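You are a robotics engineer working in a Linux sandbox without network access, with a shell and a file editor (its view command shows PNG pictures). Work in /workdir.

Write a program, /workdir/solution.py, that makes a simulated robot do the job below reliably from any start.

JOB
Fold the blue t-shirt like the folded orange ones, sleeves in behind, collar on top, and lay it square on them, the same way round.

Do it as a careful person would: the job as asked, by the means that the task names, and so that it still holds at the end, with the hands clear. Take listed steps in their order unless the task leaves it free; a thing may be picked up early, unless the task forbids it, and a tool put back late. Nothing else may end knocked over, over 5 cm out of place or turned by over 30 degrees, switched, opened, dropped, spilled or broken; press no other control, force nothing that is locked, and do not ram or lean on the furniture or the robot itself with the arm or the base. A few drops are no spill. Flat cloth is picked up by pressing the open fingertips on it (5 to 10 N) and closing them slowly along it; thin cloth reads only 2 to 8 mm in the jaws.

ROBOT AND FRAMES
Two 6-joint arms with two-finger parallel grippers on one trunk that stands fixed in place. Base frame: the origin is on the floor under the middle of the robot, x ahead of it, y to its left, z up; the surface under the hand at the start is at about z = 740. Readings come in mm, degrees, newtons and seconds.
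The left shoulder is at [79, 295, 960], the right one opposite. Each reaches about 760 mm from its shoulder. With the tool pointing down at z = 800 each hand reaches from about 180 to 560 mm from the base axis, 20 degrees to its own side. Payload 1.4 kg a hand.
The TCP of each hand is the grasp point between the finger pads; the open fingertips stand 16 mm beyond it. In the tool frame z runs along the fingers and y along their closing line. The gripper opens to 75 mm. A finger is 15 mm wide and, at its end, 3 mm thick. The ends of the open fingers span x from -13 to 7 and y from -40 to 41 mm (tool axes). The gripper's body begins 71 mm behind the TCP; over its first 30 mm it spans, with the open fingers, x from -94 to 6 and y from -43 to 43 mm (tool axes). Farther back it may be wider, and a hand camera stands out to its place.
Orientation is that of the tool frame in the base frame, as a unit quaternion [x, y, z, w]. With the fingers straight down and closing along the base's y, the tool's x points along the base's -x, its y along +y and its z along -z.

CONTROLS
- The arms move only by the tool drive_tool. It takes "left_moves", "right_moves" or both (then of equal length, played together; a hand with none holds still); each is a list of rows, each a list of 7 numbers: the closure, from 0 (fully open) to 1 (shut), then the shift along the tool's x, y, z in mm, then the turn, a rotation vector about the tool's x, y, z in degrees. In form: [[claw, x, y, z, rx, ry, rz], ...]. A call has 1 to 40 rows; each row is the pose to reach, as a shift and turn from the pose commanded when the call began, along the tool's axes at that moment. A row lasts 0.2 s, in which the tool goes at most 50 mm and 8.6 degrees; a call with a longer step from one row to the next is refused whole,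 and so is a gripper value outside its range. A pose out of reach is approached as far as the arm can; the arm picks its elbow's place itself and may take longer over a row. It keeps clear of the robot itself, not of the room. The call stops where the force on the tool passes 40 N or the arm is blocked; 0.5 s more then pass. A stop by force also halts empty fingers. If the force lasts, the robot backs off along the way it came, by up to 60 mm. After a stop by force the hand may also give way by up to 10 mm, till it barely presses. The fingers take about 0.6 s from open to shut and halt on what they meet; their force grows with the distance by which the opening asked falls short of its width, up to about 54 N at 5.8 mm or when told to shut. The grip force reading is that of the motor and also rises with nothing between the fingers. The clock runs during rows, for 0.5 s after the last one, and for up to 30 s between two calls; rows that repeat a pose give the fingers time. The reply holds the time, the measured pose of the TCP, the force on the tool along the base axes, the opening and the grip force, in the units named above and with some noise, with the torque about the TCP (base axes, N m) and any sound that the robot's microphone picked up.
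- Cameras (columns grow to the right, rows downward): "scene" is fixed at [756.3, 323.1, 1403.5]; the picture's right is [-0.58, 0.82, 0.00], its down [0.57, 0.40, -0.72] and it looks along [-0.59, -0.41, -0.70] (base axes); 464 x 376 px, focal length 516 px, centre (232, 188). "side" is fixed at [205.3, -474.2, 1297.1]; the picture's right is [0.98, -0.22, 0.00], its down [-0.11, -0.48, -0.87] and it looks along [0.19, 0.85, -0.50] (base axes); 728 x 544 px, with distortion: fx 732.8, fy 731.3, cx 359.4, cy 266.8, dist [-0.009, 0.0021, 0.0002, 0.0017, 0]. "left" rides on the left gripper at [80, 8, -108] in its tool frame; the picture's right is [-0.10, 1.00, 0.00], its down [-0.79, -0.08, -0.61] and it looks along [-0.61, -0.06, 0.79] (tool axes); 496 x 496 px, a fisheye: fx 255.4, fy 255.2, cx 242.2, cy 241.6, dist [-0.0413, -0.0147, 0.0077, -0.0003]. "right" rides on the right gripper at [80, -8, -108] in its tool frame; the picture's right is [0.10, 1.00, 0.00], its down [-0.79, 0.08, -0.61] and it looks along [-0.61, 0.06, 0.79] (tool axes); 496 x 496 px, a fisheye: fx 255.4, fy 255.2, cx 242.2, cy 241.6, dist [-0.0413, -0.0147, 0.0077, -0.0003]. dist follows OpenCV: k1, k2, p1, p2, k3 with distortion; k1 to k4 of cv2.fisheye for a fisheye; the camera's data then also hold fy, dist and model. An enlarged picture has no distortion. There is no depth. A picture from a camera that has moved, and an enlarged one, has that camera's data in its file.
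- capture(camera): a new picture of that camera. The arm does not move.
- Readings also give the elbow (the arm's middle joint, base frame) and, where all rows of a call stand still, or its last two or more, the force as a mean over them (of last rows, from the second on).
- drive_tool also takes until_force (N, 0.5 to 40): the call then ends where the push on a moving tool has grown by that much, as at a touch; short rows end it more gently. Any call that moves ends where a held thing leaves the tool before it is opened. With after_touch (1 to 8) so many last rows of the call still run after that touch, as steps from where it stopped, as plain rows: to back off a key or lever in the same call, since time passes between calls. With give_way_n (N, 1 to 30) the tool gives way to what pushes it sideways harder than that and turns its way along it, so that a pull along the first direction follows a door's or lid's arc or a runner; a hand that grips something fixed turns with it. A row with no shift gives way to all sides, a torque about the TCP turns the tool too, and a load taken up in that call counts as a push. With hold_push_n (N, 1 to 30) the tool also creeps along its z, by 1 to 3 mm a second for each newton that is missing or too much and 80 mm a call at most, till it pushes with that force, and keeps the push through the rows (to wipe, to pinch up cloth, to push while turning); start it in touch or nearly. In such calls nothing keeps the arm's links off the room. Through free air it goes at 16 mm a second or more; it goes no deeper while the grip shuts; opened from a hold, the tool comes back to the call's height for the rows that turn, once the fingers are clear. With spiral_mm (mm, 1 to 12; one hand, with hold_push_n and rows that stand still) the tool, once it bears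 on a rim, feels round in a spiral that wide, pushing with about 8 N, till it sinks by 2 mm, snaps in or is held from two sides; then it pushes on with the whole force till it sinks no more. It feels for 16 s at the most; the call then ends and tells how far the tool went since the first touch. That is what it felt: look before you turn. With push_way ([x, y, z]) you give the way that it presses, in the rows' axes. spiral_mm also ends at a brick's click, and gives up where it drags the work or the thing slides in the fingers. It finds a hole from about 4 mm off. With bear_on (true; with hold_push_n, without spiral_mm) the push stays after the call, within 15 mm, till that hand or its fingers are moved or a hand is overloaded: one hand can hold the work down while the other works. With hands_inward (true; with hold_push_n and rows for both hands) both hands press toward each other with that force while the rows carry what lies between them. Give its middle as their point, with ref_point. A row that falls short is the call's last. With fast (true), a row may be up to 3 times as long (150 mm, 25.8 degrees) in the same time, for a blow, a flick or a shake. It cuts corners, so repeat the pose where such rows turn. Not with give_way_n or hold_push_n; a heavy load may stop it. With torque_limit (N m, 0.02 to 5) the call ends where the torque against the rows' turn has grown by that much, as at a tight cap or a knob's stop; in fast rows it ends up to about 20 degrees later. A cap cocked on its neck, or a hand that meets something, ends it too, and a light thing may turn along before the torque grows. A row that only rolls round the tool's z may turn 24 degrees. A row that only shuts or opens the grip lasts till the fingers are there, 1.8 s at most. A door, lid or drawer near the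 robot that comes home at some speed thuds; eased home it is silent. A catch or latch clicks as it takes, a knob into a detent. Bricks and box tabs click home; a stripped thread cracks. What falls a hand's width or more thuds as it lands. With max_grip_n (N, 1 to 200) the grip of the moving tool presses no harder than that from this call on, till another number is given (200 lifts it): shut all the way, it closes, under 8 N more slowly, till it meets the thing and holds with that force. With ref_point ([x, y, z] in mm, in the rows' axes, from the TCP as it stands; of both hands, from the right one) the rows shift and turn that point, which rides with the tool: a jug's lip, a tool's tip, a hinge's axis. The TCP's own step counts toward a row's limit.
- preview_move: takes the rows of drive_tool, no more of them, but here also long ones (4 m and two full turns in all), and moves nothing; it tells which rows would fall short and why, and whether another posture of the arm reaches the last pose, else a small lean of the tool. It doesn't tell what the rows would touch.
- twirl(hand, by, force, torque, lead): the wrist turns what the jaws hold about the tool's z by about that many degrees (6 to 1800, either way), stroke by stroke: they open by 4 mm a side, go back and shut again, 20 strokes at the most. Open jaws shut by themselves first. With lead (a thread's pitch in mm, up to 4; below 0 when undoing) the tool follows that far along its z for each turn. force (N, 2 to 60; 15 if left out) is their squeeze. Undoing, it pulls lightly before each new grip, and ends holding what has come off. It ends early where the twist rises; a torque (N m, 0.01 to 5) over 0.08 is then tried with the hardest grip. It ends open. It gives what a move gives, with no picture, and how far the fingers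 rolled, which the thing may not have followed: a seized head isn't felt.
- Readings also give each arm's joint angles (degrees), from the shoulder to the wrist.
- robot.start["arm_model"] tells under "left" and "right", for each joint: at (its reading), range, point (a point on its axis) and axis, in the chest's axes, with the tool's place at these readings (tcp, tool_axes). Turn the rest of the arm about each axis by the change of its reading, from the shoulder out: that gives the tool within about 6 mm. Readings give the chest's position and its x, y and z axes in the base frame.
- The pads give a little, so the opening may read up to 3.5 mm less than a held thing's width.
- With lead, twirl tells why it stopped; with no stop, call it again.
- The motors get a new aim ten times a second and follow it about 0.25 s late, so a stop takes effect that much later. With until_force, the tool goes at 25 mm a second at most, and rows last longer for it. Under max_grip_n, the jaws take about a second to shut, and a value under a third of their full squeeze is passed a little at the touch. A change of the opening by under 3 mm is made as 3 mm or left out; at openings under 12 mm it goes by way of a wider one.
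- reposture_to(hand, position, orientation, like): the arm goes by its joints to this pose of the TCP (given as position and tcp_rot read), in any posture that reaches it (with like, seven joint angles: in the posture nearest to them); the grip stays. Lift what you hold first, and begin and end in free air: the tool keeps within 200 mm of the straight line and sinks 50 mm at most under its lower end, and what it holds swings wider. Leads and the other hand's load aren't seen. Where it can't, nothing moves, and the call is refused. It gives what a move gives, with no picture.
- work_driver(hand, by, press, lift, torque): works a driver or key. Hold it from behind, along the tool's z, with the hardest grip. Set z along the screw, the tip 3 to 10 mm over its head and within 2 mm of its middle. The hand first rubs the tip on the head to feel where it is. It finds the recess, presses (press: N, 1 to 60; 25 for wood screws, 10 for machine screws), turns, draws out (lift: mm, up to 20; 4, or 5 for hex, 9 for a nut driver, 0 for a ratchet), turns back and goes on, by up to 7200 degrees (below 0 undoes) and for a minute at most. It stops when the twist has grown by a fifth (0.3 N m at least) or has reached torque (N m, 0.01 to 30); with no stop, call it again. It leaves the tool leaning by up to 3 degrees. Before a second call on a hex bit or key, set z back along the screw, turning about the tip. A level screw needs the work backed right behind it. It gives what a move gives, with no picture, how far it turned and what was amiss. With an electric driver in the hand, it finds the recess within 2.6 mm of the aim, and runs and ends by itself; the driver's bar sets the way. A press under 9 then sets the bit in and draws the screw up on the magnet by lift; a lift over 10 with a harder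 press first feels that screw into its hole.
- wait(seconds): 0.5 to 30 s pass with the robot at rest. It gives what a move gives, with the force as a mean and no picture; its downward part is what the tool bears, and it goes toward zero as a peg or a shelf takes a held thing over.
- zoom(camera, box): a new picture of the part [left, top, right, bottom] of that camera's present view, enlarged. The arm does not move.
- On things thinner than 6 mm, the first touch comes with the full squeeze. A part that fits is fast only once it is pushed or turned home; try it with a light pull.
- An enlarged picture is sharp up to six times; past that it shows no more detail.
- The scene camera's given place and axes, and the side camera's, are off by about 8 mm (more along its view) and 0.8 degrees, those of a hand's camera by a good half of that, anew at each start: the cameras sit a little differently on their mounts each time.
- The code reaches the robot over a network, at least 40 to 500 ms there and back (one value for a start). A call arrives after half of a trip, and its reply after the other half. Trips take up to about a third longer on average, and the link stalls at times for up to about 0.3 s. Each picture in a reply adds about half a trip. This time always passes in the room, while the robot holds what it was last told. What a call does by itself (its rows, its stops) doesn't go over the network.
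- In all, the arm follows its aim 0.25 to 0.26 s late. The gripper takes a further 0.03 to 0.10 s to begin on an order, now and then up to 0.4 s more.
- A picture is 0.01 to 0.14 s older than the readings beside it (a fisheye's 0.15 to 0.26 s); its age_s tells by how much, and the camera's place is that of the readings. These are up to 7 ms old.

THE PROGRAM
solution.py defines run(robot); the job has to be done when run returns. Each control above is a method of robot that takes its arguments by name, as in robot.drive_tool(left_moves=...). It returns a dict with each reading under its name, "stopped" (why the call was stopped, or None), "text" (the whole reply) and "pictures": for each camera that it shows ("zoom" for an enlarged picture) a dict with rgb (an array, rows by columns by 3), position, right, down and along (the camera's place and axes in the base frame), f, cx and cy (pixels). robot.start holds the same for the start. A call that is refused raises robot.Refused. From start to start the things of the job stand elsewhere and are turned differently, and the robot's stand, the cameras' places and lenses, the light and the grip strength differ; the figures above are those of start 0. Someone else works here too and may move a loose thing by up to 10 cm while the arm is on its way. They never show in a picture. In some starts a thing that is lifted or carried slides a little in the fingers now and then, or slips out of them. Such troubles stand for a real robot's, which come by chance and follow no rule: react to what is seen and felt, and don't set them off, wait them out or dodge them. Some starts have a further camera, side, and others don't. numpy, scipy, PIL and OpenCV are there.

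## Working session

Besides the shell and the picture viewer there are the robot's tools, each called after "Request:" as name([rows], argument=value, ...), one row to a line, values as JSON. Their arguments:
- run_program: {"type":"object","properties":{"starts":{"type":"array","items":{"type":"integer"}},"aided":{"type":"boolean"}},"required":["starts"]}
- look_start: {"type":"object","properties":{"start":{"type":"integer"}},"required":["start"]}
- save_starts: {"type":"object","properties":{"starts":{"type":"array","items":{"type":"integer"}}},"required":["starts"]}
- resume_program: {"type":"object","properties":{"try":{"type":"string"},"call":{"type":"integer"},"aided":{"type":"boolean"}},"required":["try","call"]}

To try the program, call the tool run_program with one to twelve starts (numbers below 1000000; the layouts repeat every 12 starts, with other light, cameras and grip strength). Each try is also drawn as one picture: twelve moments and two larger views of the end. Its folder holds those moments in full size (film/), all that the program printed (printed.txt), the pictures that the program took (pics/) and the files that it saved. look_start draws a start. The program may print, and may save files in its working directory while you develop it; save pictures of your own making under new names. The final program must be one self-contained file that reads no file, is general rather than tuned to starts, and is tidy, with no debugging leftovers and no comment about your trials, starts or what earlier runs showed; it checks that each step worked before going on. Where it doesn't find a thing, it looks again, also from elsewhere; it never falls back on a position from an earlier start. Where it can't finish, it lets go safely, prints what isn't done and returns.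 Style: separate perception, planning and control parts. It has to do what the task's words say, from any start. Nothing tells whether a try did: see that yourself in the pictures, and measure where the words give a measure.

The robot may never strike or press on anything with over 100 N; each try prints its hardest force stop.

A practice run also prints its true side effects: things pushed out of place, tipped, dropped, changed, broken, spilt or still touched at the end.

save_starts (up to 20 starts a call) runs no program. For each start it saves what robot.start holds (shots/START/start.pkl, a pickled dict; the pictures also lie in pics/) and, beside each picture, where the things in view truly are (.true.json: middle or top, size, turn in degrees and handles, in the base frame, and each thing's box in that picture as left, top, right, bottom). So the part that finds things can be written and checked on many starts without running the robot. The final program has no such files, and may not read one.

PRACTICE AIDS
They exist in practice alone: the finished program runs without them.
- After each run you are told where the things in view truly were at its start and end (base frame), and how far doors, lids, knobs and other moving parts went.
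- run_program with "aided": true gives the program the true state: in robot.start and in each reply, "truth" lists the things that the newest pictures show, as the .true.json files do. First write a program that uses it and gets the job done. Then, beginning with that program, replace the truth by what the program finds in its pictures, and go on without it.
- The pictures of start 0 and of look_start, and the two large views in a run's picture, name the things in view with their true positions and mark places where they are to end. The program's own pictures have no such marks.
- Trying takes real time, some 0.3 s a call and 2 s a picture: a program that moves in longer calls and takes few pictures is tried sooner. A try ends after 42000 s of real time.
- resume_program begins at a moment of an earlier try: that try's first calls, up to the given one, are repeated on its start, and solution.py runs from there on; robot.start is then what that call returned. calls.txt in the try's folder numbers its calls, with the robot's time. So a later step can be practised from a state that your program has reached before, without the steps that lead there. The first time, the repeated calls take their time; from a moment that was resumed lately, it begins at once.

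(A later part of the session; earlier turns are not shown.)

```bash
cd /workdir; cat src/c_survey.py src/c_tshirt.py src/d_plan.py
```

```text
# ======================================================================================
# Perception: garments seen from above
# ======================================================================================

CELL = 2.5
PILE_HEIGHT = 41.0
# Heights above the table between which a garment's edge is widest.
FLAT, FOLDED, PILED, STACKED = (5.0,), (6.0, 14.0), (12.0, 32.0), (PILE_HEIGHT + 6.0, PILE_HEIGHT + 14.0)


def resample(loop, step):
    """Points at even steps along a closed outline."""
    loop = np.vstack([loop, loop[:1]])
    length = np.r_[0.0, np.cumsum(norm(np.diff(loop, axis=0)))]
    places = np.linspace(0, length[-1], max(int(length[-1] / step), 8), endpoint=False)
    return np.stack([np.interp(places, length, loop[:, k]) for k in range(2)], 1)


def polygon_area(loop):
    return 0.5 * (left_of(loop) * np.roll(loop, -1, 0)).sum()


class Shape:
    """A patch on a grid that tells how far any point lies outside it; negative inside."""

    def __init__(self, grid, mask):
        self.grid = grid
        self.distance = grid.cell * np.where(mask, 0.5 - ndimage.distance_transform_edt(mask),
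                                             ndimage.distance_transform_edt(~mask) - 0.5)

    def outside(self, points):
        cells = self.grid.to_cells(np.reshape(points, (-1, 2)))
        found = ndimage.map_coordinates(self.distance, cells.T[::-1], order=1, mode="nearest")
        return found.reshape(np.shape(points)[:-1])

    def stretch(self, point, way):
        """From where to where the line through `point` runs over the patch; nothing if it misses."""
        steps = np.arange(-650.0, 650.0)
        inside = steps[self.outside(point + steps[:, None] * way) < 0]
        return inside[[0, -1]] if len(inside) else np.zeros(2)


@dataclass
class Corner:
    """A place where the cloth's outline juts out."""
    tip: np.ndarray
    inward: np.ndarray
    sharpness: float


class Survey:
    """What several pictures together show of the garment of one colour."""

    def __init__(self, pictures, table, colour, heights):
        corners = table.corners()
        self.grid = grid = Grid(np.maximum(corners.min(0) - 60, [-250, -1100]),
                                np.minimum(corners.max(0) + 60, [1100, 1100]), CELL)
        covered, bare, yellow = np.zeros((3, *grid.shape))
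        for picture in pictures:
            cloth = colour(picture)
            printed = picture.print_on(cloth)
            cloth = shrink(grow(picture.to_blurred_edge(cloth) | shrink(printed, 1), 2), 2)
            hidden = grow(shrink(picture.robot() & ~cloth, 2), 4)
            for height in heights:
                pixels = grid.pixels(picture, TABLE_Z + height)
                covered += sample(cloth, pixels) > 0.5
                bare += sample(~cloth & ~hidden, pixels) > 0.5
            yellow += sample(printed, pixels) > 0.5
        mask = (covered > 0) & (bare == 0) & (table.outside(grid.points) < (50 if heights == FLAT else 0))
        self._describe(ndimage.binary_fill_holes(largest_patch(grow(shrink(mask, 1), 1))), yellow > 0)
        self.cut_off = (grow(self.mask, 2) & (covered + bare == 0)).sum() > 20

    def _describe(self, mask, yellow):
        self.mask, printed = mask, mask & yellow
        self.area, self.print_area = mask.sum() * CELL ** 2, printed.sum() * CELL ** 2
        self.print_centre = self.grid.points[printed].mean(0) if printed.any() else None
        self.found = self.area > 8000
        if self.found:
            outline = self.grid.to_world(outer_contour(mask))
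            outline = resample(ndimage.gaussian_filter1d(outline, 1.0, axis=0, mode="wrap"), 4.0)
            self.outline = outline if polygon_area(outline) > 0 else outline[::-1]
            self.centre = self.grid.points[mask].mean(0)
            self.shape = Shape(self.grid, mask)

    @property
    def face_up(self):
        return self.print_area > 2500

    def corners(self, span=10):
        ahead = unit(np.roll(self.outline, -span, 0) - self.outline)
        behind = unit(self.outline - np.roll(self.outline, span, 0))
        turn = np.degrees(np.arctan2((left_of(behind) * ahead).sum(1), (behind * ahead).sum(1)))
        peaks = (turn > 30) & (turn == ndimage.maximum_filter1d(turn, 2 * span - 3, mode="wrap"))
        return [Corner(self.outline[i], unit(ahead[i] - behind[i]), turn[i]) for i in np.nonzero(peaks)[0]]

    def box(self, up):
        """The rectangle that follows the outline most closely, its length running toward `up`."""
        rough = Rectangle.around(self.outline).facing(up)
        x = least_squares(lambda x: Rectangle(x[:2], *x[2:]).outside(self.outline),
                          np.r_[rough.centre, rough.angle, rough.length - 5, rough.width - 5],
                          loss="soft_l1", f_scale=3.0).x
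        return Rectangle(x[:2], *x[2:])


# The shirt spread out, in its own axes: u runs across it, v from the hem to the collar.
HEM_CORNER, ARMPIT, CUFF, SLEEVE_TIP = (171.0, 0.0), (171.0, 278.0), (207.0, 288.0), (257.0, 363.0)
SHOULDER, COLLAR_SIDE, NAPE, PRINT = (163.0, 424.0), (52.0, 467.0), (30.0, 455.0), (0.0, 305.0)
HALF_SHIRT = np.array([HEM_CORNER, ARMPIT, CUFF, SLEEVE_TIP, SHOULDER, COLLAR_SIDE, NAPE])
SHIRT = np.vstack([HALF_SHIRT, HALF_SHIRT[::-1] * [-1, 1]])
SHIRT_MIDDLE = np.array([0.0, 240.0])


def filled(grid, *polygons):
    image = np.zeros(grid.shape, np.uint8)
    for polygon in polygons:
        cv2.fillPoly(image, [np.round(grid.to_cells(polygon) * 16).astype(np.int32)], 1, shift=4)
    return image > 0


@dataclass
class Spread:
    """The shirt lying flat, its middle at `origin` and its collar toward `angle`."""
    origin: np.ndarray
    angle: float
    score: float = 0.0

    @property
    def up(self):
        return heading(self.angle)

    @property
    def across(self):
        return -left_of(self.up)

    def on_table(self, own):
        return self.origin + (np.asarray(own, float) - SHIRT_MIDDLE) @ np.array([self.across, self.up])

    def own(self, points):
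        return SHIRT_MIDDLE + (points - self.origin) @ np.array([self.across, self.up]).T


SHIRT_GRID = Grid((-600, -400), (600, 900), CELL)


def fit_spread(survey):
    """The flat shirt that covers the cloth and shares the most of its outline."""
    shirt = Shape(SHIRT_GRID, filled(SHIRT_GRID, SHIRT))
    rim, outline = resample(SHIRT, 10.0), survey.outline[::3]
    field, stamp = Grid(survey.centre - 560, survey.centre + 560, 8.0), Grid((-340, -340), (348, 348), 8.0)
    distance = survey.shape.outside(field.points)
    near, edge = np.exp(-(distance / 12) ** 2).astype(np.float32), (abs(distance) < 4).astype(np.float32)
    guesses = []
    for angle in range(0, 360, 5):
        beyond = shirt.outside(Spread(np.zeros(2), angle).own(stamp.points))
        gain = cv2.matchTemplate(near, (abs(beyond) < 4).astype(np.float32), cv2.TM_CCORR)
        loss = cv2.matchTemplate(edge, np.clip(beyond / 20 - 0.5, 0, 1.5).astype(np.float32), cv2.TM_CCORR)
        _, score, _, cell = cv2.minMaxLoc(gain - loss)
        guesses.append(Spread(field.to_world(cell) + 340, angle, score))
    scores = np.array([guess.score for guess in guesses])
    peaks = [g for g, top in zip(guesses, ndimage.maximum_filter1d(scores, 5, mode="wrap")) if g.score == top]

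    def misses(x):
        spread = Spread(x[:2], x[2])
        return survey.shape.outside(spread.on_table(rim)), np.maximum(shirt.outside(spread.own(outline)), 0)

    fits = []
    for guess in sorted(peaks, key=lambda guess: -guess.score)[:6]:
        x = least_squares(lambda x: np.concatenate(misses(x)), np.r_[guess.origin, guess.angle], loss="arctan",
                          f_scale=9.0, x_scale=[4, 4, 1], max_nfev=20).x
        off_rim, uncovered = misses(x)
        spread = Spread(x[:2], x[2], 10.0 * np.exp(-(off_rim / 8) ** 2).sum()
                        - 12.0 * np.clip(uncovered / 20 - 0.5, 0, 1.5).sum())
        if survey.print_area > 2000:
            spread.score -= 6.0 * np.clip(norm(spread.on_table(PRINT) - survey.print_centre) - 25, 0, 80)
        fits.append(spread)
    return max(fits, key=lambda spread: spread.score)


def top_edge(u):
    return np.interp(abs(u), *np.array([NAPE, COLLAR_SIDE, SHOULDER, SLEEVE_TIP]).T)


class Lie:
    """How the shirt lies: the flat shirt that fits it best, and where the cloth falls short of that."""

    def __init__(self, survey):
        self.survey, self.spread = survey, fit_spread(survey)
        self.known = self.spread.score > 400

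    def miss(self, own):
        """How far these points of the flat shirt lie outside the cloth."""
        return self.survey.shape.outside(self.spread.on_table(own))

    def line(self, hem, top):
        """Where the line from u = `hem` on the hem to u = `top` on the top edge truly ends, and how far off."""
        ends = self.spread.on_table([(hem, 0.0), (top, top_edge(top))])
        way = unit(ends[1] - ends[0])
        found = ends[0] + self.survey.shape.stretch(ends[0], way)[:, None] * way
        return found, norm(found - ends)

    def wing(self, side):
        """The share of the sleeve and flank on this side that lies spread out."""
        wing = SHIRT_GRID.points[filled(SHIRT_GRID, SHIRT) & (side * SHIRT_GRID.points[..., 0] > 115)]
        return np.mean(self.miss(wing[::7]) < 5)

    def panel_flaw(self, low, high):
        """By how much the hem or the top edge is out of place between u = `low` and u = `high`."""
        u = np.linspace(low, high, 25)
        return max(np.percentile(abs(self.miss(np.c_[u, v])), 90) for v in (0 * u, top_edge(u)))


# ======================================================================================
# Planning: where the arms can be, and routes for both of them
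# ======================================================================================

SHELF_LOW, SHELF_HIGH = np.array([-200.0, -437.0, 600.0]), np.array([163.0, 437.0, 862.0])
MAST, MAST_RADIUS, UPPER_ARM_RADIUS = np.array([-40.0, 0.0]), 27.0, 48.0
# Balls that wrap an arm: the link that carries each, its place from that link's end, and its radius.
BALLS = np.array([[1, 0, 0, 0, 51], [2, -200, 0, -8, 34], [2, -155, -10, -3, 32], [2, -101, -5, 4, 27],
                  [2, -51, -11, -1, 27], [2, 12, -10, -3, 42], [3, 2, 3, -7, 38], [3, 64, 5, -1, 42],
                  [4, -10, 42, -76, 20], [4, -10, -51, -68, 16], [4, -88, 35, -84, 12], [4, -88, -52, -78, 12],
                  [4, -40, 0, -121, 30], [4, 33, 0, -123, 12], [4, 83, 8, -130, 18],
                  [4, -2, 35, -15, 12], [4, -7, -34, -18, 14]], float)
ABOVE_FINGERS = slice(0, -2)
PINCH_FORCE = 7.0


class Unreachable(Failure):
    """The arms cannot go where a plan wants them."""


def arm_balls(hand, q):
    points, axes = arm_chain(hand, q)
    links, places = BALLS[:, 0].astype(int), BALLS[:, 1:4] * [1, SIDE[hand], 1]
    return points[..., links, :] + (axes[..., links, :, :] @ places[..., None])[..., 0]


def body_gap(hand, balls):
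    """How far an arm keeps from the shelf that carries it, from the mast and from its own upper arm."""
    shelf = norm(np.maximum(np.maximum(SHELF_LOW - balls, balls - SHELF_HIGH), 0))
    gaps = np.minimum(shelf, norm(balls[..., :2] - MAST) - MAST_RADIUS)
    out, way = balls - shoulder(hand), balls[..., :1, :] - shoulder(hand)
    share = np.clip((out * way).sum(-1) / (way * way).sum(-1), -0.4, 1)
    own = np.where(BALLS[:, 0] > 2, norm(out - share[..., None] * way) - UPPER_ARM_RADIUS, np.inf)
    return (np.minimum(gaps, own) - BALLS[:, 4]).min(-1)


def arms_gap(left, right):
    squares = ((left ** 2).sum(-1)[..., :, None] + (right ** 2).sum(-1)[..., None, :]
               - 2 * left @ np.swapaxes(right, -1, -2))
    return (np.sqrt(np.maximum(squares, 0)) - BALLS[:, 4:] - BALLS[:, 4]).min((-1, -2))


def lean_share(height):
    """How much of a slope may go into leaning: none for a pinch, little near the table."""
    return np.clip(height / 120, 0.3, 1.0) if height else 0.0


def sloping(hand, points, yaws, slopes, share):
    """Poses whose fingers slope away from the shoulder."""
    off = np.radians(outward(hand, points) - yaws)
    tilts = slopes * (np.cos(off) if share else 1.0)
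    return np.stack(np.broadcast_arrays(*np.moveaxis(points, -1, 0), yaws, tilts, share * slopes * np.sin(off)), -1)


@dataclass
class Stance:
    """Poses of a hand at one place, with what each costs and the balls round the arm."""
    poses: np.ndarray
    costs: np.ndarray
    balls: np.ndarray


class Space:
    """Tells how much room the arms have: in their joints, from the robot, the table and the pile."""

    def __init__(self, calibration):
        self.calibration = calibration
        self.pile = None

    def room(self, hand, poses, push=0.0):
        """Margins of one arm, scaled so that 0 is just enough and 5 is ample, and the balls round it."""
        joints = joints_for(hand, poses)
        readings = joints - self.calibration.errors[hand][:6]
        if push:
            joints = readings = readings + yielding(hand, joints, push)
        balls = arm_balls(hand, (joints + readings) / 2)
        below = balls[..., 2] - TABLE_Z + 8 * push
        if self.pile:
            below = np.minimum(below, np.maximum(below - PILE_HEIGHT, self.pile.outside(balls)))
        gaps = [(body_gap(hand, arm_balls(hand, readings)) - 4) / 2,
                ((below - BALLS[:, 4])[..., ABOVE_FINGERS].min(-1) - 4) / 2]
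        return np.concatenate([joint_margins(readings) - 2, np.stack(gaps, -1)], -1), balls

    def margins(self, poses):
        """All margins for poses of both hands, which stand side by side in the last axis but one."""
        (left, left_balls), (right, right_balls) = (self.room(hand, poses[..., i, :]) for i, hand in enumerate(HANDS))
        return np.concatenate([left, right, (arms_gap(left_balls, right_balls)[..., None] - 6) / 2.5], -1)

    def ground(self, place):
        return PILE_HEIGHT if self.pile and self.pile.outside(place) < 5 else 0.0

    def settle(self, hand, place, height, yaw):
        """The pose at this place and yaw that slopes just enough to leave the arm room."""
        slopes = np.arange(0.0, 86.0, 5.0)
        poses = sloping(hand, at_height(place, height), natural_yaw(hand, place, yaw), slopes, lean_share(height))
        return poses[np.argmax(np.minimum(self.room(hand, poses)[0].min(-1), 9) - slopes / 30)]

    def stance(self, hand, place, closing, play, wish=None):
        """The ways to pinch at `place`, closing within `play` of `closing`; a yaw near `wish` costs less."""
        senses, turns, tilts = (a.ravel() for a in np.meshgrid([-90, 90], np.linspace(-play, play, 2 * (play // 10) + 1),
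                                                               np.arange(0, 46, 5.0)))
        ground = self.ground(place)
        poses = sloping(hand, at_height(place, ground), natural_yaw(hand, place, closing + senses + turns), 0, 0)
        poses[:, TILT] = tilts
        (free, balls), (pressed, _) = self.room(hand, poses), self.room(hand, poses, PINCH_FORCE)
        least = np.minimum(free, pressed).min(-1)
        if self.pile and not ground:
            least = np.minimum(least, (self.pile.outside(balls[:, -2:]).min(-1) - 14) / 2)
        costs = tilts / 45 + (turns / (play + 10)) ** 2 + np.maximum(6 - least, 0) / 4
        if wish is not None:
            costs += np.maximum(abs(wrap(poses[:, YAW] - wish)) - play, 0) / 40
        good = np.nonzero(least > 1.5)[0]
        good = good[np.argsort(costs[good])[:30]]
        return Stance(poses[good], costs[good], balls[good])

    def together(self, places, closings, play, wishes=(None, None)):
        """The cost and the poses of the best way for both hands to pinch at once; no poses if there is none."""
        left, right = (self.stance(*asked, play, wish) for *asked, wish in zip(HANDS, places, closings, wishes))
        gaps = arms_gap(left.balls[:, None], right.balls)
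        costs = np.where(gaps > 7, left.costs[:, None] + right.costs + np.maximum(25 - gaps, 0) / 12, np.inf)
        if not np.isfinite(costs).any():
            return np.inf, None
        i, j = np.unravel_index(costs.argmin(), costs.shape)
        return costs[i, j], {"left": left.poses[i], "right": right.poses[j]}


class Reach:
    """A table of the room that each arm has at one height, by place and yaw."""

    GRID, STEP = Grid((-210, -1020), (840, 1050), 30.0), 15.0

    def __init__(self, space, height):
        self.tables = {}
        slopes = (0.0, 15.0, 30.0, 45.0) if height < 100 else (40.0, 60.0, 80.0)
        yaws = np.arange(0.0, 360.0 + self.STEP, self.STEP)
        for hand in HANDS:
            near = abs(norm(self.GRID.points - shoulder(hand)[:2]) - 460) < 330
            points = at_height(self.GRID.points[near], height)[:, None]
            self.tables[hand] = table = np.full((*self.GRID.shape, len(yaws)), -30.0)
            for slope in slopes:
                poses = sloping(hand, points, yaws, slope, lean_share(height))
                table[near] = np.maximum(table[near], space.room(hand, poses, 0.0 if height else PINCH_FORCE)[0].min(-1))

    def cost(self, hand, places, *yaws):
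        """Nothing where the arm has ample room at one of these yaws, and much where it has none."""
        cells = np.moveaxis(self.GRID.to_cells(places), -1, 0)[::-1]
        margin = np.max([ndimage.map_coordinates(self.tables[hand], np.broadcast_arrays(*cells, yaw % 360 / self.STEP),
                                                 order=1, mode="nearest") for yaw in yaws], 0)
        return np.maximum(6 - margin, 0) / 5 + 1.5 * np.clip(2.5 - margin, 0, 12)


ROW_SECONDS, TURN_SPEED = 0.2, 100.0


def lifted(pose, by):
    return pose + [0, 0, by, 0, 0, 0]


def placed(pose, place, height):
    return np.r_[at_height(place, height), pose[3:]]


@dataclass
class Row:
    """Both hands' poses, openings and downward pushes at the end of one row of the drive."""
    poses: np.ndarray
    widths: np.ndarray
    pushes: np.ndarray


class Route:
    """A path of both hands, put together leg by leg; `rows` bends it to where the arms can be."""

    def __init__(self, space, start):
        self.space = space
        self.wish, self.slack, self.legs = [start.poses], [np.zeros((2, 6))], []
        self.widths, self.pushes = start.widths.copy(), np.zeros(2)

    def end(self, hand):
        return self.wish[-1][HANDS.index(hand)]

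    def jaws(self, hands, width, push=0.0):
        """The opening and the push for the legs that follow."""
        for hand in hands:
            self.widths[HANDS.index(hand)], self.pushes[HANDS.index(hand)] = width, push

    def move(self, goals, speed=300.0, exact=False):
        """Straight to `goals`, in one row at least; the turn of the tools may give unless `exact`."""
        start = self.wish[-1]
        goal = np.array([goals.get(hand, self.end(hand)) for hand in HANDS])
        count = int(max(norm(goal[:, :3] - start[:, :3]).max() / 40, abs(goal - start)[:, 3:].max() / 12)) + 1
        for poses in np.linspace(start, goal, count + 1)[1:]:
            self.wish.append(poses)
            self.slack.append(np.array([self._slack(pose, width, exact and hand in goals)
                                        for hand, pose, width in zip(HANDS, poses, self.widths)]))
        self.legs.append((len(self.wish) - 1 - count, len(self.wish), speed, self.widths.copy(), self.pushes.copy()))

    def shift(self, hands, by, speed=300.0, exact=False):
        self.move({hand: self.end(hand) + np.r_[by, 0, 0, 0] for hand in hands}, speed, exact)

    def pause(self, rows):
        for _ in range(rows):
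            self.legs.append((len(self.wish) - 1, len(self.wish), 1.0, self.widths.copy(), self.pushes.copy()))

    @staticmethod
    def _slack(pose, width, exact):
        """How far a pose may stray: a hand that holds cloth keeps its place, a low one its level."""
        if exact:
            return np.zeros(6)
        aloft = np.clip((pose[2] - TABLE_Z - 20) / 120, 0, 1)
        shift = 30.0 * max(aloft - 0.6, 0) / 0.4 if width > 0 else 0.0
        return np.array([shift, shift, shift / 2, 6 + 9 * aloft, 8 + 14 * aloft, 0.5 + 20 * aloft])

    def _bend(self):
        """The poses nearest to the wished ones that leave the arms room, changing smoothly."""
        wish, slack = np.array(self.wish), np.array(self.slack)
        count = len(wish)
        steps = sparse.kron(sparse.diags([1.0, -1.0], [0, 1], (count - 1, count)), sparse.eye(12))
        steps = steps @ sparse.diags((slack / [8, 8, 8, 5, 5, 5]).ravel())
        keep = sparse.eye(12 * count) + steps.T @ steps
        probes = np.r_[np.zeros((1, 12)), 0.01 * np.eye(12)].reshape(13, 1, 2, 6)
        x, best = np.zeros_like(wish), (-np.inf, wish)
        for attempt in range(24):
            margins = self.space.margins(wish + slack * (x + probes))
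            least = margins[0][slack.any((1, 2))].min(initial=9.0)
            best = max(best, (least, wish + slack * x), key=lambda found: found[0])
            if least > 3.5 or (attempt > 9 and best[0] > 1.5):
                break
            wants = 1.5 * np.logaddexp(0, 5 - margins)
            slopes = np.moveaxis(wants[1:] - wants[0], 0, -1) / 0.01
            blocks = np.swapaxes(slopes, 1, 2) @ slopes
            curvature = keep + sparse.bsr_matrix((blocks, np.arange(count), np.arange(count + 1)))
            step = spsolve(curvature.tocsc(), keep @ x.ravel() + (slopes * wants[0][..., None]).sum(1).ravel())
            x -= np.clip(step.reshape(x.shape), -0.8, 0.8) * (1.0 if attempt < 6 else 0.5)
        return best

    def possible(self):
        return self._bend()[0] > 0.5

    def rows(self):
        least, poses = self._bend()
        if least < 0:
            raise Unreachable("the arms have no room for this move")
        rows = []
        for first, end, speed, widths, pushes in self.legs:
            leg = poses[first:end]
            steps = np.diff(leg, axis=0)
            seconds = np.maximum(norm(steps[..., :3]) / speed, norm(steps[..., 3:]) / TURN_SPEED).max(-1, initial=1e-6)
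            clock = np.r_[0.0, np.cumsum(seconds)]
            for moment in np.linspace(0, clock[-1], int(clock[-1] / ROW_SECONDS) + 2)[1:]:
                pose = [np.interp(moment, clock, track) for track in leg.reshape(-1, 12).T]
                rows.append(Row(np.reshape(pose, (2, 6)), widths, pushes))
        return rows
```

```bash
cd /workdir; cat src/e_legs.py src/f_steps.py
```

```text
# ======================================================================================
# Planning: the legs of looking, pinching, carrying and letting go
# ======================================================================================

QUICK, BRISK, GENTLE, CREEP = 470.0, 235.0, 120.0, 47.0  # mm per second
WIDE, NARROW = 75.0, 55.0  # openings for pinching a corner and a fold
GRIP = NARROW / 2  # cloth that a pinch takes up on either side
SWEEP = [(25, -15, 80, 85, 90, 0), (5, -10, 85, 80, 70, 35), (10, 30, 60, 72, 90, -35), (-10, 15, 95, 55, 110, 0),
         (-60, -14, 85, 85, 90, -15), (35, 5, 85, 78, 100, 20)]  # joint angles from which to see the whole table


def survey_pose(hand, target):
    """High up and tipped so that the hand's camera has a clear view of the table toward `target`."""
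    turn = min(-SIDE[hand] * outward(hand, target), 34.0)
    return pose_at(hand, np.array([turn, -16.0, 85.0, 85.0, 90.0, 0.0]))


def overlook_pose(space, hand, target):
    """The pose from which the hand's camera sees all round `target` clear of the fingers, and most steeply."""
    way = outward(hand, target)
    radii, heights, tilts = (a.ravel() for a in np.meshgrid(np.arange(150, 620, 25), np.arange(180, 470, 40),
                                                            np.arange(0, 61, 10)))
    poses = sloping(hand, at_height(shoulder(hand)[:2] + radii[:, None] * heading(way), heights), way, tilts, 0)
    (seat, lens), axes = space.calibration.mounts[hand], axes_of(poses)
    rays = at_height(Rectangle(target, way, 350, 350).corners(), PILE_HEIGHT) - (poses[:, :3] + axes @ seat)[:, None]
    seen = rays @ axes @ lens
    down = np.degrees(np.arctan2(seen[..., 1], seen[..., 2]))
    costs = (np.maximum(abs(down + 28) - 20, 0).max(1) + 10 * unit(rays.mean(1))[:, 2]
             + np.maximum(6 - space.room(hand, poses)[0].min(-1), 0) ** 2)
    return poses[costs.argmin()]


@dataclass
class Span:
    """The line between the hands, or many such: its middle, the way it faces, its length and the hands' yaws on it."""
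    middle: np.ndarray
    angle: float
    gap: float
    yaws: tuple = (0.0, 0.0)
    limit: float = 105.0  # how far a hand's yaw follows the line, from the way its arm points

    @classmethod
    def between(cls, left, right):
        return cls((left + right) / 2, bearing(left - right) - 90, norm(left - right))

    @classmethod
    def held_by(cls, poses):
        span = cls.between(*(poses[hand][:2] for hand in HANDS))
        return replace(span, yaws=tuple(poses[hand][YAW] - span.angle for hand in HANDS))

    def place(self, hand, ahead=0.0):
        out = heading(self.angle)
        return self.middle + ahead * out + SIDE[hand] * self.gap / 2 * left_of(out)

    def moved(self, ahead=0.0, wider=0.0):
        return replace(self, middle=self.middle + ahead * heading(self.angle), gap=self.gap + wider)

    def pick(self, index):
        return replace(self, middle=self.middle[index], angle=self.angle[index])

    def poses(self, space, height):
        return {hand: space.settle(hand, self.place(hand), height,
                                   natural_yaw(hand, self.place(hand), self.angle + yaw, self.limit))
                for hand, yaw in zip(HANDS, self.yaws)}


def add_pinch(route, poses, width, slide=(0.0, 0.0)):
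    """Down onto the cloth with open jaws, press, and shut, sliding by `slide` to end at the poses."""
    slide = np.r_[slide, 0, 0, 0, 0]
    starts = {hand: pose - slide for hand, pose in poses.items()}
    route.jaws(poses, width)
    route.move({hand: lifted(pose, 100) for hand, pose in starts.items()}, QUICK)
    route.move({hand: lifted(pose, 30) for hand, pose in starts.items()}, BRISK)
    route.move(starts, CREEP, exact=True)
    for share in (0.5, 1.0):
        route.jaws(poses, width, share * PINCH_FORCE)
        route.pause(1)
    for step in range(5):
        route.jaws(poses, width * (1 - step / 4), PINCH_FORCE + 0.5 * (step % 2))
        route.move({hand: pose + slide * min(step + 1, 4) / 4 for hand, pose in starts.items()}, exact=True)
    route.pause(1)
    route.jaws(poses, 0.0)


def add_pinches(route, poses, width, slide=(0.0, 0.0)):
    """Both hands pinch: at once where there is room for it, else the one that reaches over the other first."""
    if arms_gap(*(route.space.room(hand, poses[hand])[1] for hand in HANDS)) > 50:
        return add_pinch(route, poses, width, slide)
    near, far = sorted(HANDS, key=lambda hand: poses[hand][0])
    route.move({near: lifted(poses[near], 150) + [-20, 120 * SIDE[near], 0, 0, 0, 0], far: lifted(poses[far], 150)}, QUICK)
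    for hand in (far, near):
        add_pinch(route, {hand: poses[hand]}, width, slide)


def add_carry(route, span, height, speed):
    """Lift what both hands have pinched and bring it to `span`, turning it on the way."""
    route.shift(HANDS, [0, 0, 80], BRISK)
    first, last = {hand: route.end(hand) for hand in HANDS}, span.poses(route.space, height)
    start, low = Span.held_by(first), first["left"][2] - TABLE_Z
    for share in np.linspace(0, 1, 6)[1:]:
        now = Span(start.middle + share * (span.middle - start.middle),
                   start.angle + share * wrap(span.angle - start.angle), start.gap + min(3 * share, 1) * (span.gap - start.gap))
        route.move({hand: route.space.settle(hand, now.place(hand), low + (height - low) * min(1.5 * share, 1),
                                             first[hand][YAW] + share * (last[hand][YAW] - first[hand][YAW]))
                    for hand in HANDS}, speed)


def add_shakes(route, span, height, count=2):
    here = span.poses(route.space, height)
    for ahead in (55, -55) * count:
        route.move({hand: placed(here[hand], span.place(hand, ahead), height) for hand in HANDS}, 600.0)


def add_lay(route, span, travel, hang, rest):
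    """Let the hanging cloth's end touch down `travel` ahead of `span`, draw it out from there and let go."""
    way = np.sign(travel)
    route.move(span.moved(travel).poses(route.space, hang + 40), 1.5 * BRISK)
    route.pause(2)
    for ahead, height, speed in ((travel, hang, 200), (travel - 80 * way, hang - 50, 200), (55 * way, 50, 215), (0, rest, GENTLE)):
        route.move(span.moved(ahead).poses(route.space, height), speed)
    add_release(route, HANDS, -way * heading(span.angle))


def add_tuck(route, span, way):
    """Raise the pinched fold toward the body, which lies `way` of it, till the wing hangs; then lay it on the wing."""
    for ahead, height, speed in ((23, 75, BRISK), (73, 140, BRISK), (148, 170, BRISK), (148, 170, 0), (148, 130, BRISK),
                                 (48, 48, 190), (-2, 10, GENTLE)):
        if speed:
            route.move(span.moved(way * ahead, 6).poses(route.space, height), speed)
        else:
            route.pause(2)
    add_release(route, HANDS, -way * heading(span.angle))


def add_tow(route, hand, stops):
    """Draw the pinched edge through `stops`, each a place, a height and the way in which the edge then leads."""
    yaw = route.end(hand)[YAW] - stops[0][2]
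    for place, height, way in stops[1:]:
        route.move({hand: route.space.settle(hand, place, height, natural_yaw(hand, place, yaw + way, 105))}, 140.0)
    add_release(route, [hand], heading(stops[-1][2]))


def add_release(route, hands, away, width=40.0, sweep=35.0):
    """Open so that the inner finger stays put, and stroke the held edge down with it."""
    for opening, slide in ((0.0, width / 4), (width / 2, width / 4), (width, 0.0)):
        route.jaws(hands, opening)
        route.shift(hands, np.r_[slide * away, 0])
    route.shift(hands, np.r_[sweep * away, 0], 2 * CREEP)
    route.shift(hands, [0, 0, 90], 1.5 * BRISK)


def add_lowering(route, hand, lay):
    """One hand, alone with the hanging shirt, draws it down onto the table."""
    route.jaws([OTHER[hand]], OPENING)
    route.move({OTHER[hand]: survey_pose(OTHER[hand], shoulder(OTHER[hand])[:2] + heading(15 * SIDE[OTHER[hand]]))}, QUICK)
    span = replace(lay.span, gap=150.0)
    for share, height, speed in ((0.6, 480, BRISK), (0.8, 420, BRISK), (0.2, 60, BRISK), (0.1, 25, GENTLE)):
        place = span.place(hand, share * lay.travel)
        route.move({hand: route.space.settle(hand, place, height, natural_yaw(hand, place, route.end(hand)[YAW], 45))}, speed)
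    route.jaws([hand], OPENING)
    route.pause(2)


# ======================================================================================
# Planning: where to take hold of the shirt, and where to lay it
# ======================================================================================

# Distances of the two long folds from the shirt's middle. They close in toward the hem, which ends
# underneath and widens a little while it hangs.
HEM_FOLD, TOP_FOLD, SEAM = 94.0, 105.0, 152.0
FOLDED_LENGTH, INSET, SIDE_INSET = 241.0, 20.0, 16.0
STACK_LIFT, STACK_OVERSHOOT = 85.0, 10.0


@dataclass
class Hold:
    """Two spots by which to hang the shirt. In a lengthwise hold the first is on the hem."""
    kind: str
    cost: float
    spots: np.ndarray
    closings: tuple
    hang: float = 440.0
    body: np.ndarray = None  # in a lengthwise hold, the way from the held line to the shirt's middle
    slack: bool = True  # whether there may be cloth to pull out between the spots

    @property
    def lengthwise(self):
        return self.body is not None

    @property
    def width(self):
        return NARROW if self.lengthwise else WIDE


def lengthwise_holds(lie):
    """Along a fold line or a side seam: hung from these, the rest of the shirt falls straight."""
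    for side, (hem, top) in itertools.product((1, -1), itertools.product((HEM_FOLD, SEAM), (TOP_FOLD, SEAM))):
        ends, misses = lie.line(side * hem, side * top)
        way, on_fold = unit(ends[1] - ends[0]), SEAM not in (hem, top)
        if norm(ends[1] - ends[0]) > 280:
            cost = (0.0 if on_fold else 1.5) + np.maximum(misses - 8, 0).sum() / 18 + 3.5 * (1 - lie.wing(side))
            yield Hold("fold" if on_fold else "seam", cost, ends + np.outer([INSET, -INSET], way), (bearing(way) + 90,) * 2,
                       SLEEVE_TIP[0] + (hem + 3 * top) / 4 - 22, -side * lie.spread.across, misses.max() > 15 or not on_fold)


def corner_holds(lie):
    """By two of the shirt's own corners, which lets fall what is turned in at the other end."""
    hem, tip, shoulder_ = (HEM_CORNER, 135.0), (SLEEVE_TIP, 197.0), (SHOULDER, 240.0)
    collar_in, hem_in = lie.miss((0.0, 440.0)) > 15, lie.miss((0.0, 15.0)) > 15
    pairs = [("side", 4.2, 430, (hem, side), (tip, side)) for side in (1, -1)]
    pairs += [("hem", 4.0 if collar_in else 7.0, 450, (hem, 1), (hem, -1)),
              ("shoulders", 3.5 if hem_in else 4.5, 410, (shoulder_, 1), (shoulder_, -1)),
              ("sleeves", 5.5, 370, (tip, 1), (tip, -1))]
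    for kind, cost, hang, *ends in pairs:
        tips = np.array([np.multiply(point, [side, 1]) for (point, _), side in ends])
        inward = np.array([heading(way) * [side, 1] for (_, way), side in ends])
        spots = lie.spread.on_table(tips + 28 * inward)
        if lie.survey.shape.outside(spots).max() < -4:
            yield Hold(kind, cost + np.maximum(lie.miss(tips) - 10, 0).sum() / 15, spots,
                       tuple(bearing(spots - lie.spread.on_table(tips)) + 90), hang)


def outline_holds(survey, laid):
    """By two corners of the outline. What hung lowest, or juts out sharply, is likely a corner of the shirt."""
    corners = survey.corners()
    tips = np.array([corner.tip for corner in corners])
    worth = np.clip((np.array([corner.sharpness for corner in corners]) - 50) / 90, 0, 1)
    depth = abs((tips - laid.middle) @ heading(laid.angle)) if laid else np.zeros(len(tips))
    worth = np.maximum(worth, 1.3 * (depth / max(depth.max(), 120)) ** 4)
    for i, j in itertools.combinations(range(len(corners)), 2):
        apart, same_line = norm(tips[i] - tips[j]), laid is not None and max(depth[i], depth[j]) < 90
        if apart > 130:
            yield Hold("outline", 9.0 - worth[i] - worth[j] - min(apart, 420) / 200 + 2.0 * same_line,
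                       np.array([corners[k].tip + 28 * corners[k].inward for k in (i, j)]),
                       tuple(bearing(corners[k].inward) + 90 for k in (i, j)))


def second_fold(lie):
    """The spots and the way to the body for the second long fold, if the first is made and the rest lies well."""
    if not (lie.known and lie.survey.face_up):
        return None
    side, heights = max((1, -1), key=lie.wing), np.linspace(40, 400, 10)
    edge = np.array([lie.survey.shape.stretch(lie.spread.on_table((0, v)), -side * lie.spread.across)[1] for v in heights])
    line = np.polyfit(heights, edge, 1)
    hem, top = np.polyval(line, [0, top_edge(TOP_FOLD)])
    ends, misses = lie.line(side * (2 * HEM_FOLD - hem), side * (2 * TOP_FOLD - top))
    flaws = [abs(edge - np.polyval(line, heights)).max() / 14, abs(hem - HEM_FOLD) / 28, abs(top - TOP_FOLD) / 18,
             lie.panel_flaw(-side * 75, side * 115) / 18, misses.max() / 22, (1 - lie.wing(side)) / 0.35]
    if max(flaws) > 1:
        return None
    return ends + np.outer([INSET, -INSET], unit(ends[1] - ends[0])), -side * lie.spread.across


def trailed(way, pull, distance, box):
    """Which way a garment's edge leads once it has been drawn so far in the direction `pull`."""
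    arm = box.length / 2 - GRIP / 2
    pivot = arm + (box.length ** 2 + box.width ** 2) / (13 * arm)
    return pull + 2 * np.degrees(np.arctan(np.tan(np.radians(wrap(way - pull)) / 2) * np.exp(-distance / pivot)))


def leading_with(box, turn):
    """The box as it is towed: its length runs toward the edge that lies `turn` (quarter turns, in degrees) from its top."""
    sides = (box.width, box.length) if turn % 180 else (box.length, box.width)
    return Rectangle(box.centre, box.angle + turn, *sides)


def cheapest(costs, extra, limit=200):
    """The index at which the costs, with an `extra` cost that is dear to reckon, are least, and that total."""
    best = (int(np.argmin(costs)), np.inf)
    for index in np.argsort(costs)[:limit]:
        if costs[index] >= best[1]:
            break
        best = min(best, (index, costs[index] + extra(index)), key=lambda found: found[1])
    return best


@dataclass
class Lay:
    """Where the hands end when they lay the cloth, and how far ahead of that they begin."""
    span: Span
    travel: float
    cost: float


@dataclass
class Tow:
    """One hand's pinch on an edge, and the stops through which it draws it."""
    hand: str
    pose: np.ndarray
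    stops: list


class Planner:
    """Chooses poses and places so that each step is in reach and leaves the next one in reach."""

    def __init__(self, space):
        self.space, self.table = space, space.calibration.table
        self.reach = functools.lru_cache(None)(functools.partial(Reach, Space(space.calibration)))
        self._halving_cost = functools.lru_cache(None)(self._halving_cost)

    def home(self):
        """A good place to lay the shirt, however it is held."""
        return self.lay(Hold("any", 0.0, None, None), 400.0, 1)

    @staticmethod
    def _spans(gap, turns, step):
        angle, x, y = (a.ravel() for a in np.meshgrid(turns, np.arange(80.0, 720, step), np.arange(-640.0, 641, step)))
        return Span(np.c_[x, y], angle, gap)

    def _overhang(self, points, margin=10.0):
        return (np.maximum(self.table.outside(points) + margin, 0) / 50) ** 2

    def _crowding(self, boxes, margin=25.0):
        pile = self.space.pile
        gap = np.minimum(pile.outside(boxes.corners()).min(0), boxes.outside(pile.corners()[:, None]).min(0))
        return (np.maximum(margin - np.minimum(gap, pile.outside(boxes.centre)), 0) / 16) ** 2

    def _lay_costs(self, spans, trail, hang, yaws):
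        """For each span, the cost and the travel of laying there; `yaws` gives a hand's choice of yaws at a place."""
        def cost(height, ahead):
            return sum(self.reach(height).cost(hand, place, *yaws(hand, place))
                       for hand in HANDS for place in [spans.place(hand, trail * ahead)])

        travels = hang + np.array([25.0, 0, -25, -55, -90, -130])
        starts = np.array([cost(50 * round(hang / 50 + 0.4), travel) + (max(hang + 25 - travel, 0) / 55) ** 2 for travel in travels])
        cloth = Rectangle(spans.moved(trail * 0.37 * hang).middle, spans.angle, 0.84 * hang, spans.gap + 30)
        swept = Rectangle(spans.moved(trail * (hang / 2 - 35)).middle, spans.angle, hang + 70, spans.gap + 50)
        costs = cost(12, 0) + cost(12, -55) + starts.min(0) + self._overhang(cloth.corners()).sum(0) + self._crowding(swept)
        return costs, trail * travels[starts.argmin(0)]

    def _pinch_costs(self, spans, *closings):
        return sum(self.reach(0).cost(hand, place, *(closing + turn for closing in closings for turn in (90, -90)))
                   + 4 * self._overhang(place, 25) for hand in HANDS for place in [spans.place(hand)])

    def lay(self, hold, gap, trail, collar=None):
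        """Where to lay the held shirt; with `collar`, the hand at that end, this makes the first long fold."""
        spans = self._spans(gap, np.arange(-60.0, 61, 5), 20)
        if hold.lengthwise:
            costs, travels = self._lay_costs(spans, trail, hold.hang, lambda *_: (spans.angle + 90, spans.angle - 90))
            beyond = hold.hang - SLEEVE_TIP[0] + TOP_FOLD - (15 if collar else 0)
            costs += self._pinch_costs(spans.moved(trail * beyond, 425 - gap), spans.angle)
        else:
            costs, travels = self._lay_costs(spans, trail, hold.hang, lambda hand, place: [outward(hand, place)])
            costs += 0.3 * self._pinch_costs(spans.moved(trail * 300, 400 - gap), *(spans.angle + np.c_[[0, 45, 90, 135]]))
        if collar:
            middles, ups = spans.moved(trail * (TOP_FOLD - GRIP)).middle, spans.angle + 90 * SIDE[collar]
            index, cost = cheapest(costs, lambda i: min(self.halving_cost(middles[i], ups[i]), 4.0), 1500)
        else:
            index, cost = costs.argmin(), costs.min()
        return Lay(spans.pick(index), travels[index], cost)

    def spreading(self, lie, holds, start):
        """The first of these holds that is in reach: it, the poses that pinch it, its lay, and the hand at the collar
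        if this makes the first long fold."""
        for hold in holds:
            for cost, poses, lay, collar in sorted(self._ways_to_hold(hold, lie.survey.face_up), key=lambda way: way[0]):
                route = Route(self.space, start)
                add_pinches(route, poses, hold.width)
                add_carry(route, lay.span.moved(0.45 * lay.travel), hold.hang + 70, QUICK)
                add_lay(route, lay.span, lay.travel, hold.hang, 12)
                if route.possible():
                    return hold, poses, lay, collar
        raise Unreachable("no hold on the shirt is in reach")

    def _ways_to_hold(self, hold, face_up):
        play = 20 if hold.lengthwise else 60
        for order in ([0, 1], [1, 0]):
            spots, closings = hold.spots[order], np.array(hold.closings)[order]
            span = Span.between(*spots)
            if abs(wrap(span.angle)) > 125 or not self.space.together(spots, closings, play)[1]:
                continue
            trail, collar = 1, None
            if hold.lengthwise:
                trail = np.sign(hold.body @ heading(span.angle)) * (1 if face_up else -1)
                collar = HANDS[order.index(1)] if hold.kind == "fold" and face_up else None
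            lay = self.lay(hold, max(span.gap + 8, 400), trail, collar)
            turn = wrap(lay.span.angle - span.angle)
            wishes = [outward(hand, lay.span.place(hand, min(lay.travel / 2, 0))) for hand in HANDS]
            if hold.lengthwise:
                wishes = [wish + wrap(lay.span.angle + 90 - wish, 180) for wish in wishes]
            cost, poses = self.space.together(spots, closings, play, np.array(wishes) - turn)
            if poses:
                lay.span = replace(lay.span, gap=span.gap + 8, yaws=Span.held_by(poses).yaws, limit=105 if hold.lengthwise else 50)
                yield cost + lay.cost + abs(turn) / 90, poses, lay, collar

    def tucking(self, spots, body):
        """The poses that pinch the second long fold, and which way of their span the body lies."""
        ways = [self.space.together(spots[order] + GRIP * body, [bearing(body)] * 2, 20) for order in ([0, 1], [1, 0])
                if abs(wrap(Span.between(*spots[order]).angle)) < 110]
        _, poses = min(ways, key=lambda way: way[0])
        if not poses:
            raise Unreachable("the second long fold is out of reach")
        return poses, np.sign(body @ heading(Span.held_by(poses).angle))

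    def halving_poses(self, span):
        places = [span.place(hand) for hand in HANDS]
        if self.table.outside(places).max() > -20:
            return np.inf, None
        return self.space.together(places, [span.angle] * 2, 20)

    def halving_cost(self, middle, up):
        """The cost of pinching across a strip at `middle`, with some room for it lying a little elsewhere."""
        return self._halving_cost(*np.round(middle / 20).astype(int).tolist(), int(round(wrap(up) / 5)))

    def _halving_cost(self, x, y, up):
        return self.halving_poses(Span(20.0 * np.array([x, y]), 5.0 * up, HEM_FOLD + TOP_FOLD - 2 * SIDE_INSET - 10))[0]

    def packet_lay(self, held, width):
        """Where to lay the shirt that hangs by its middle, so that it can be drawn onto the pile from there."""
        spans = replace(self._spans(held.gap - 8, np.arange(-100.0, 101, 5), 20), yaws=held.yaws)
        yaws = dict(zip(HANDS, held.yaws))
        costs, travels = self._lay_costs(spans, 1, FOLDED_LENGTH - GRIP, lambda hand, place: [
            natural_yaw(hand, place, spans.angle + yaws[hand], spans.limit)])
        for hand in HANDS:
            off = wrap(spans.angle + yaws[hand] - outward(hand, spans.place(hand)))
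            costs += (np.maximum(abs(off) - spans.limit, 0) / 25) ** 2
        packets = Rectangle(spans.moved(FOLDED_LENGTH / 2 - GRIP).middle, spans.angle, FOLDED_LENGTH, width)
        near = np.nonzero(costs < costs.min() + 8)[0]
        costs = costs[near] + np.minimum(self.stacking_cost(packets.pick(near)), 6)

        def tightness(index):
            poses = spans.pick(near[index]).poses(self.space, 15)
            return max(8 - self.space.margins(np.array([poses[hand] for hand in HANDS])).min(), 0) ** 2 / 16

        index, cost = cheapest(costs, tightness, 400)
        return Lay(spans.pick(near[index]), travels[near[index]], cost)

    def _stackings(self, packets):
        """The ways to draw packets onto the pile by a side: the cost, the hand and the stops of each."""
        for turn in (90, -90):
            box, goal = leading_with(packets, turn), leading_with(self.space.pile, turn)
            hitch, end = box.point(box.length / 2 - GRIP, 0), goal.point(box.length / 2 - GRIP + STACK_OVERSHOOT, 0)
            reach = {hand: self.reach(0).cost(hand, hitch, box.angle + 90, box.angle - 90) + self.reach(55).cost(
                hand, end + 55 * goal.along, *(goal.angle + np.array([[75], [105], [-75], [-105]]))) for hand in HANDS}
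            room = (np.maximum(self.space.pile.outside(hitch) * -1 + 130, 0) / 25) ** 2 + 4 * self._overhang(hitch, 40)
            for aside in np.arange(-90.0, 91, 10):
                bend = end - 160 * goal.along + aside * left_of(goal.along)
                stops, slip = [(hitch, box.angle)], 0.0
                for place in (bend, end):
                    pull, (last, way) = bearing(place - stops[-1][0]), stops[-1]
                    slip = np.maximum(slip, abs(wrap(pull - way)))
                    stops.append((place, trailed(way, pull, norm(place - last), box)))
                cost = room + (slip / 35) ** 2 + (wrap(stops[-1][1] - goal.angle) / 2.5) ** 2 + norm(bend - hitch) / 500
                for hand in HANDS:
                    yield cost + reach[hand], hand, stops

    def stacking_cost(self, packets):
        return np.min([cost for cost, _, _ in self._stackings(packets)], 0)

    def stacking(self, packet):
        """The tow that takes the packet up onto the pile, its leading corners lifted clear of the pile's edge."""
        _, hand, stops = min(self._stackings(replace(packet, centre=packet.centre[None])), key=lambda way: way[0][0])
        places, ways = np.vstack([place for place, _ in stops]), np.unwrap(np.hstack([way for _, way in stops]), period=360)
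        marks = np.r_[0.0, np.cumsum(norm(np.diff(places, axis=0)))]
        run = np.unique(np.r_[0, 30, 70, marks[1:], marks[-1] - 130, marks[-1] - 60])
        heights = np.interp(run, [0, 30, 70, marks[-1] - 130, marks[-1] - 60, marks[-1]],
                            [0, 45, STACK_LIFT, STACK_LIFT, PILE_HEIGHT + 22, PILE_HEIGHT + 14])
        path = np.stack([np.interp(run, marks, track) for track in places.T], 1)
        return self._tow(hand, list(zip(path, heights, np.interp(run, marks, ways))))

    def haul(self, garment, edges, next_cost):
        """The straight tow along the table, by one of these edges, that leaves the garment best for the next step."""
        options = []
        for turn in edges:
            box = leading_with(garment, turn)
            arm = box.length / 2 - GRIP
            hitch = box.point(arm, 0)
            off, distance = (a.ravel() for a in np.meshgrid(np.arange(-90.0, 91, 7.5), np.arange(30.0, 451, 30)))
            costs = distance / 300 + (off / 60) ** 2
            for share in (0.5, 1.0):
                end = hitch + share * distance[:, None] * heading(box.angle + off)
                way = trailed(box.angle, box.angle + off, share * distance, box)
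                moved = Rectangle(end - arm * heading(way), way, box.length, box.width)
                costs += self._crowding(moved) / 2 + self._overhang(moved.corners(), -40).sum(0) / 4
            for hand in HANDS:
                reach = (self.reach(0).cost(hand, hitch[None], box.angle + 90, box.angle - 90)
                         + self.reach(12).cost(hand, end + 55 * heading(way), *(way + np.array([[60], [90], [120], [-60], [-90], [-120]]))))
                index, cost = cheapest(costs + reach, lambda i: next_cost(leading_with(moved.pick(i), -turn)))
                options.append((cost, hand, hitch, box.angle, off[index], distance[index], box))
        cost, hand, hitch, way, off, distance, box = min(options, key=lambda option: option[0])
        if cost == np.inf:
            raise Unreachable("the shirt cannot be drawn to where both hands reach it")
        return self._tow(hand, [(hitch + run * heading(way + off), 16.0, trailed(way, way + off, run, box))
                                for run in distance * np.array([0, 0.1, 0.4, 0.7, 1])])

    def _tow(self, hand, stops):
        (hitch, _, way), (end, _, last_way) = stops[0], stops[-1]
        wish = outward(hand, (hitch + end) / 2) - wrap(last_way - way) / 2
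        stance = self.space.stance(hand, hitch, way, 20, wish + wrap(way + 90 - wish, 180))
        if not len(stance.costs):
            raise Unreachable("the edge of the shirt is out of reach")
        return Tow(hand, stance.poses[0], stops)
```

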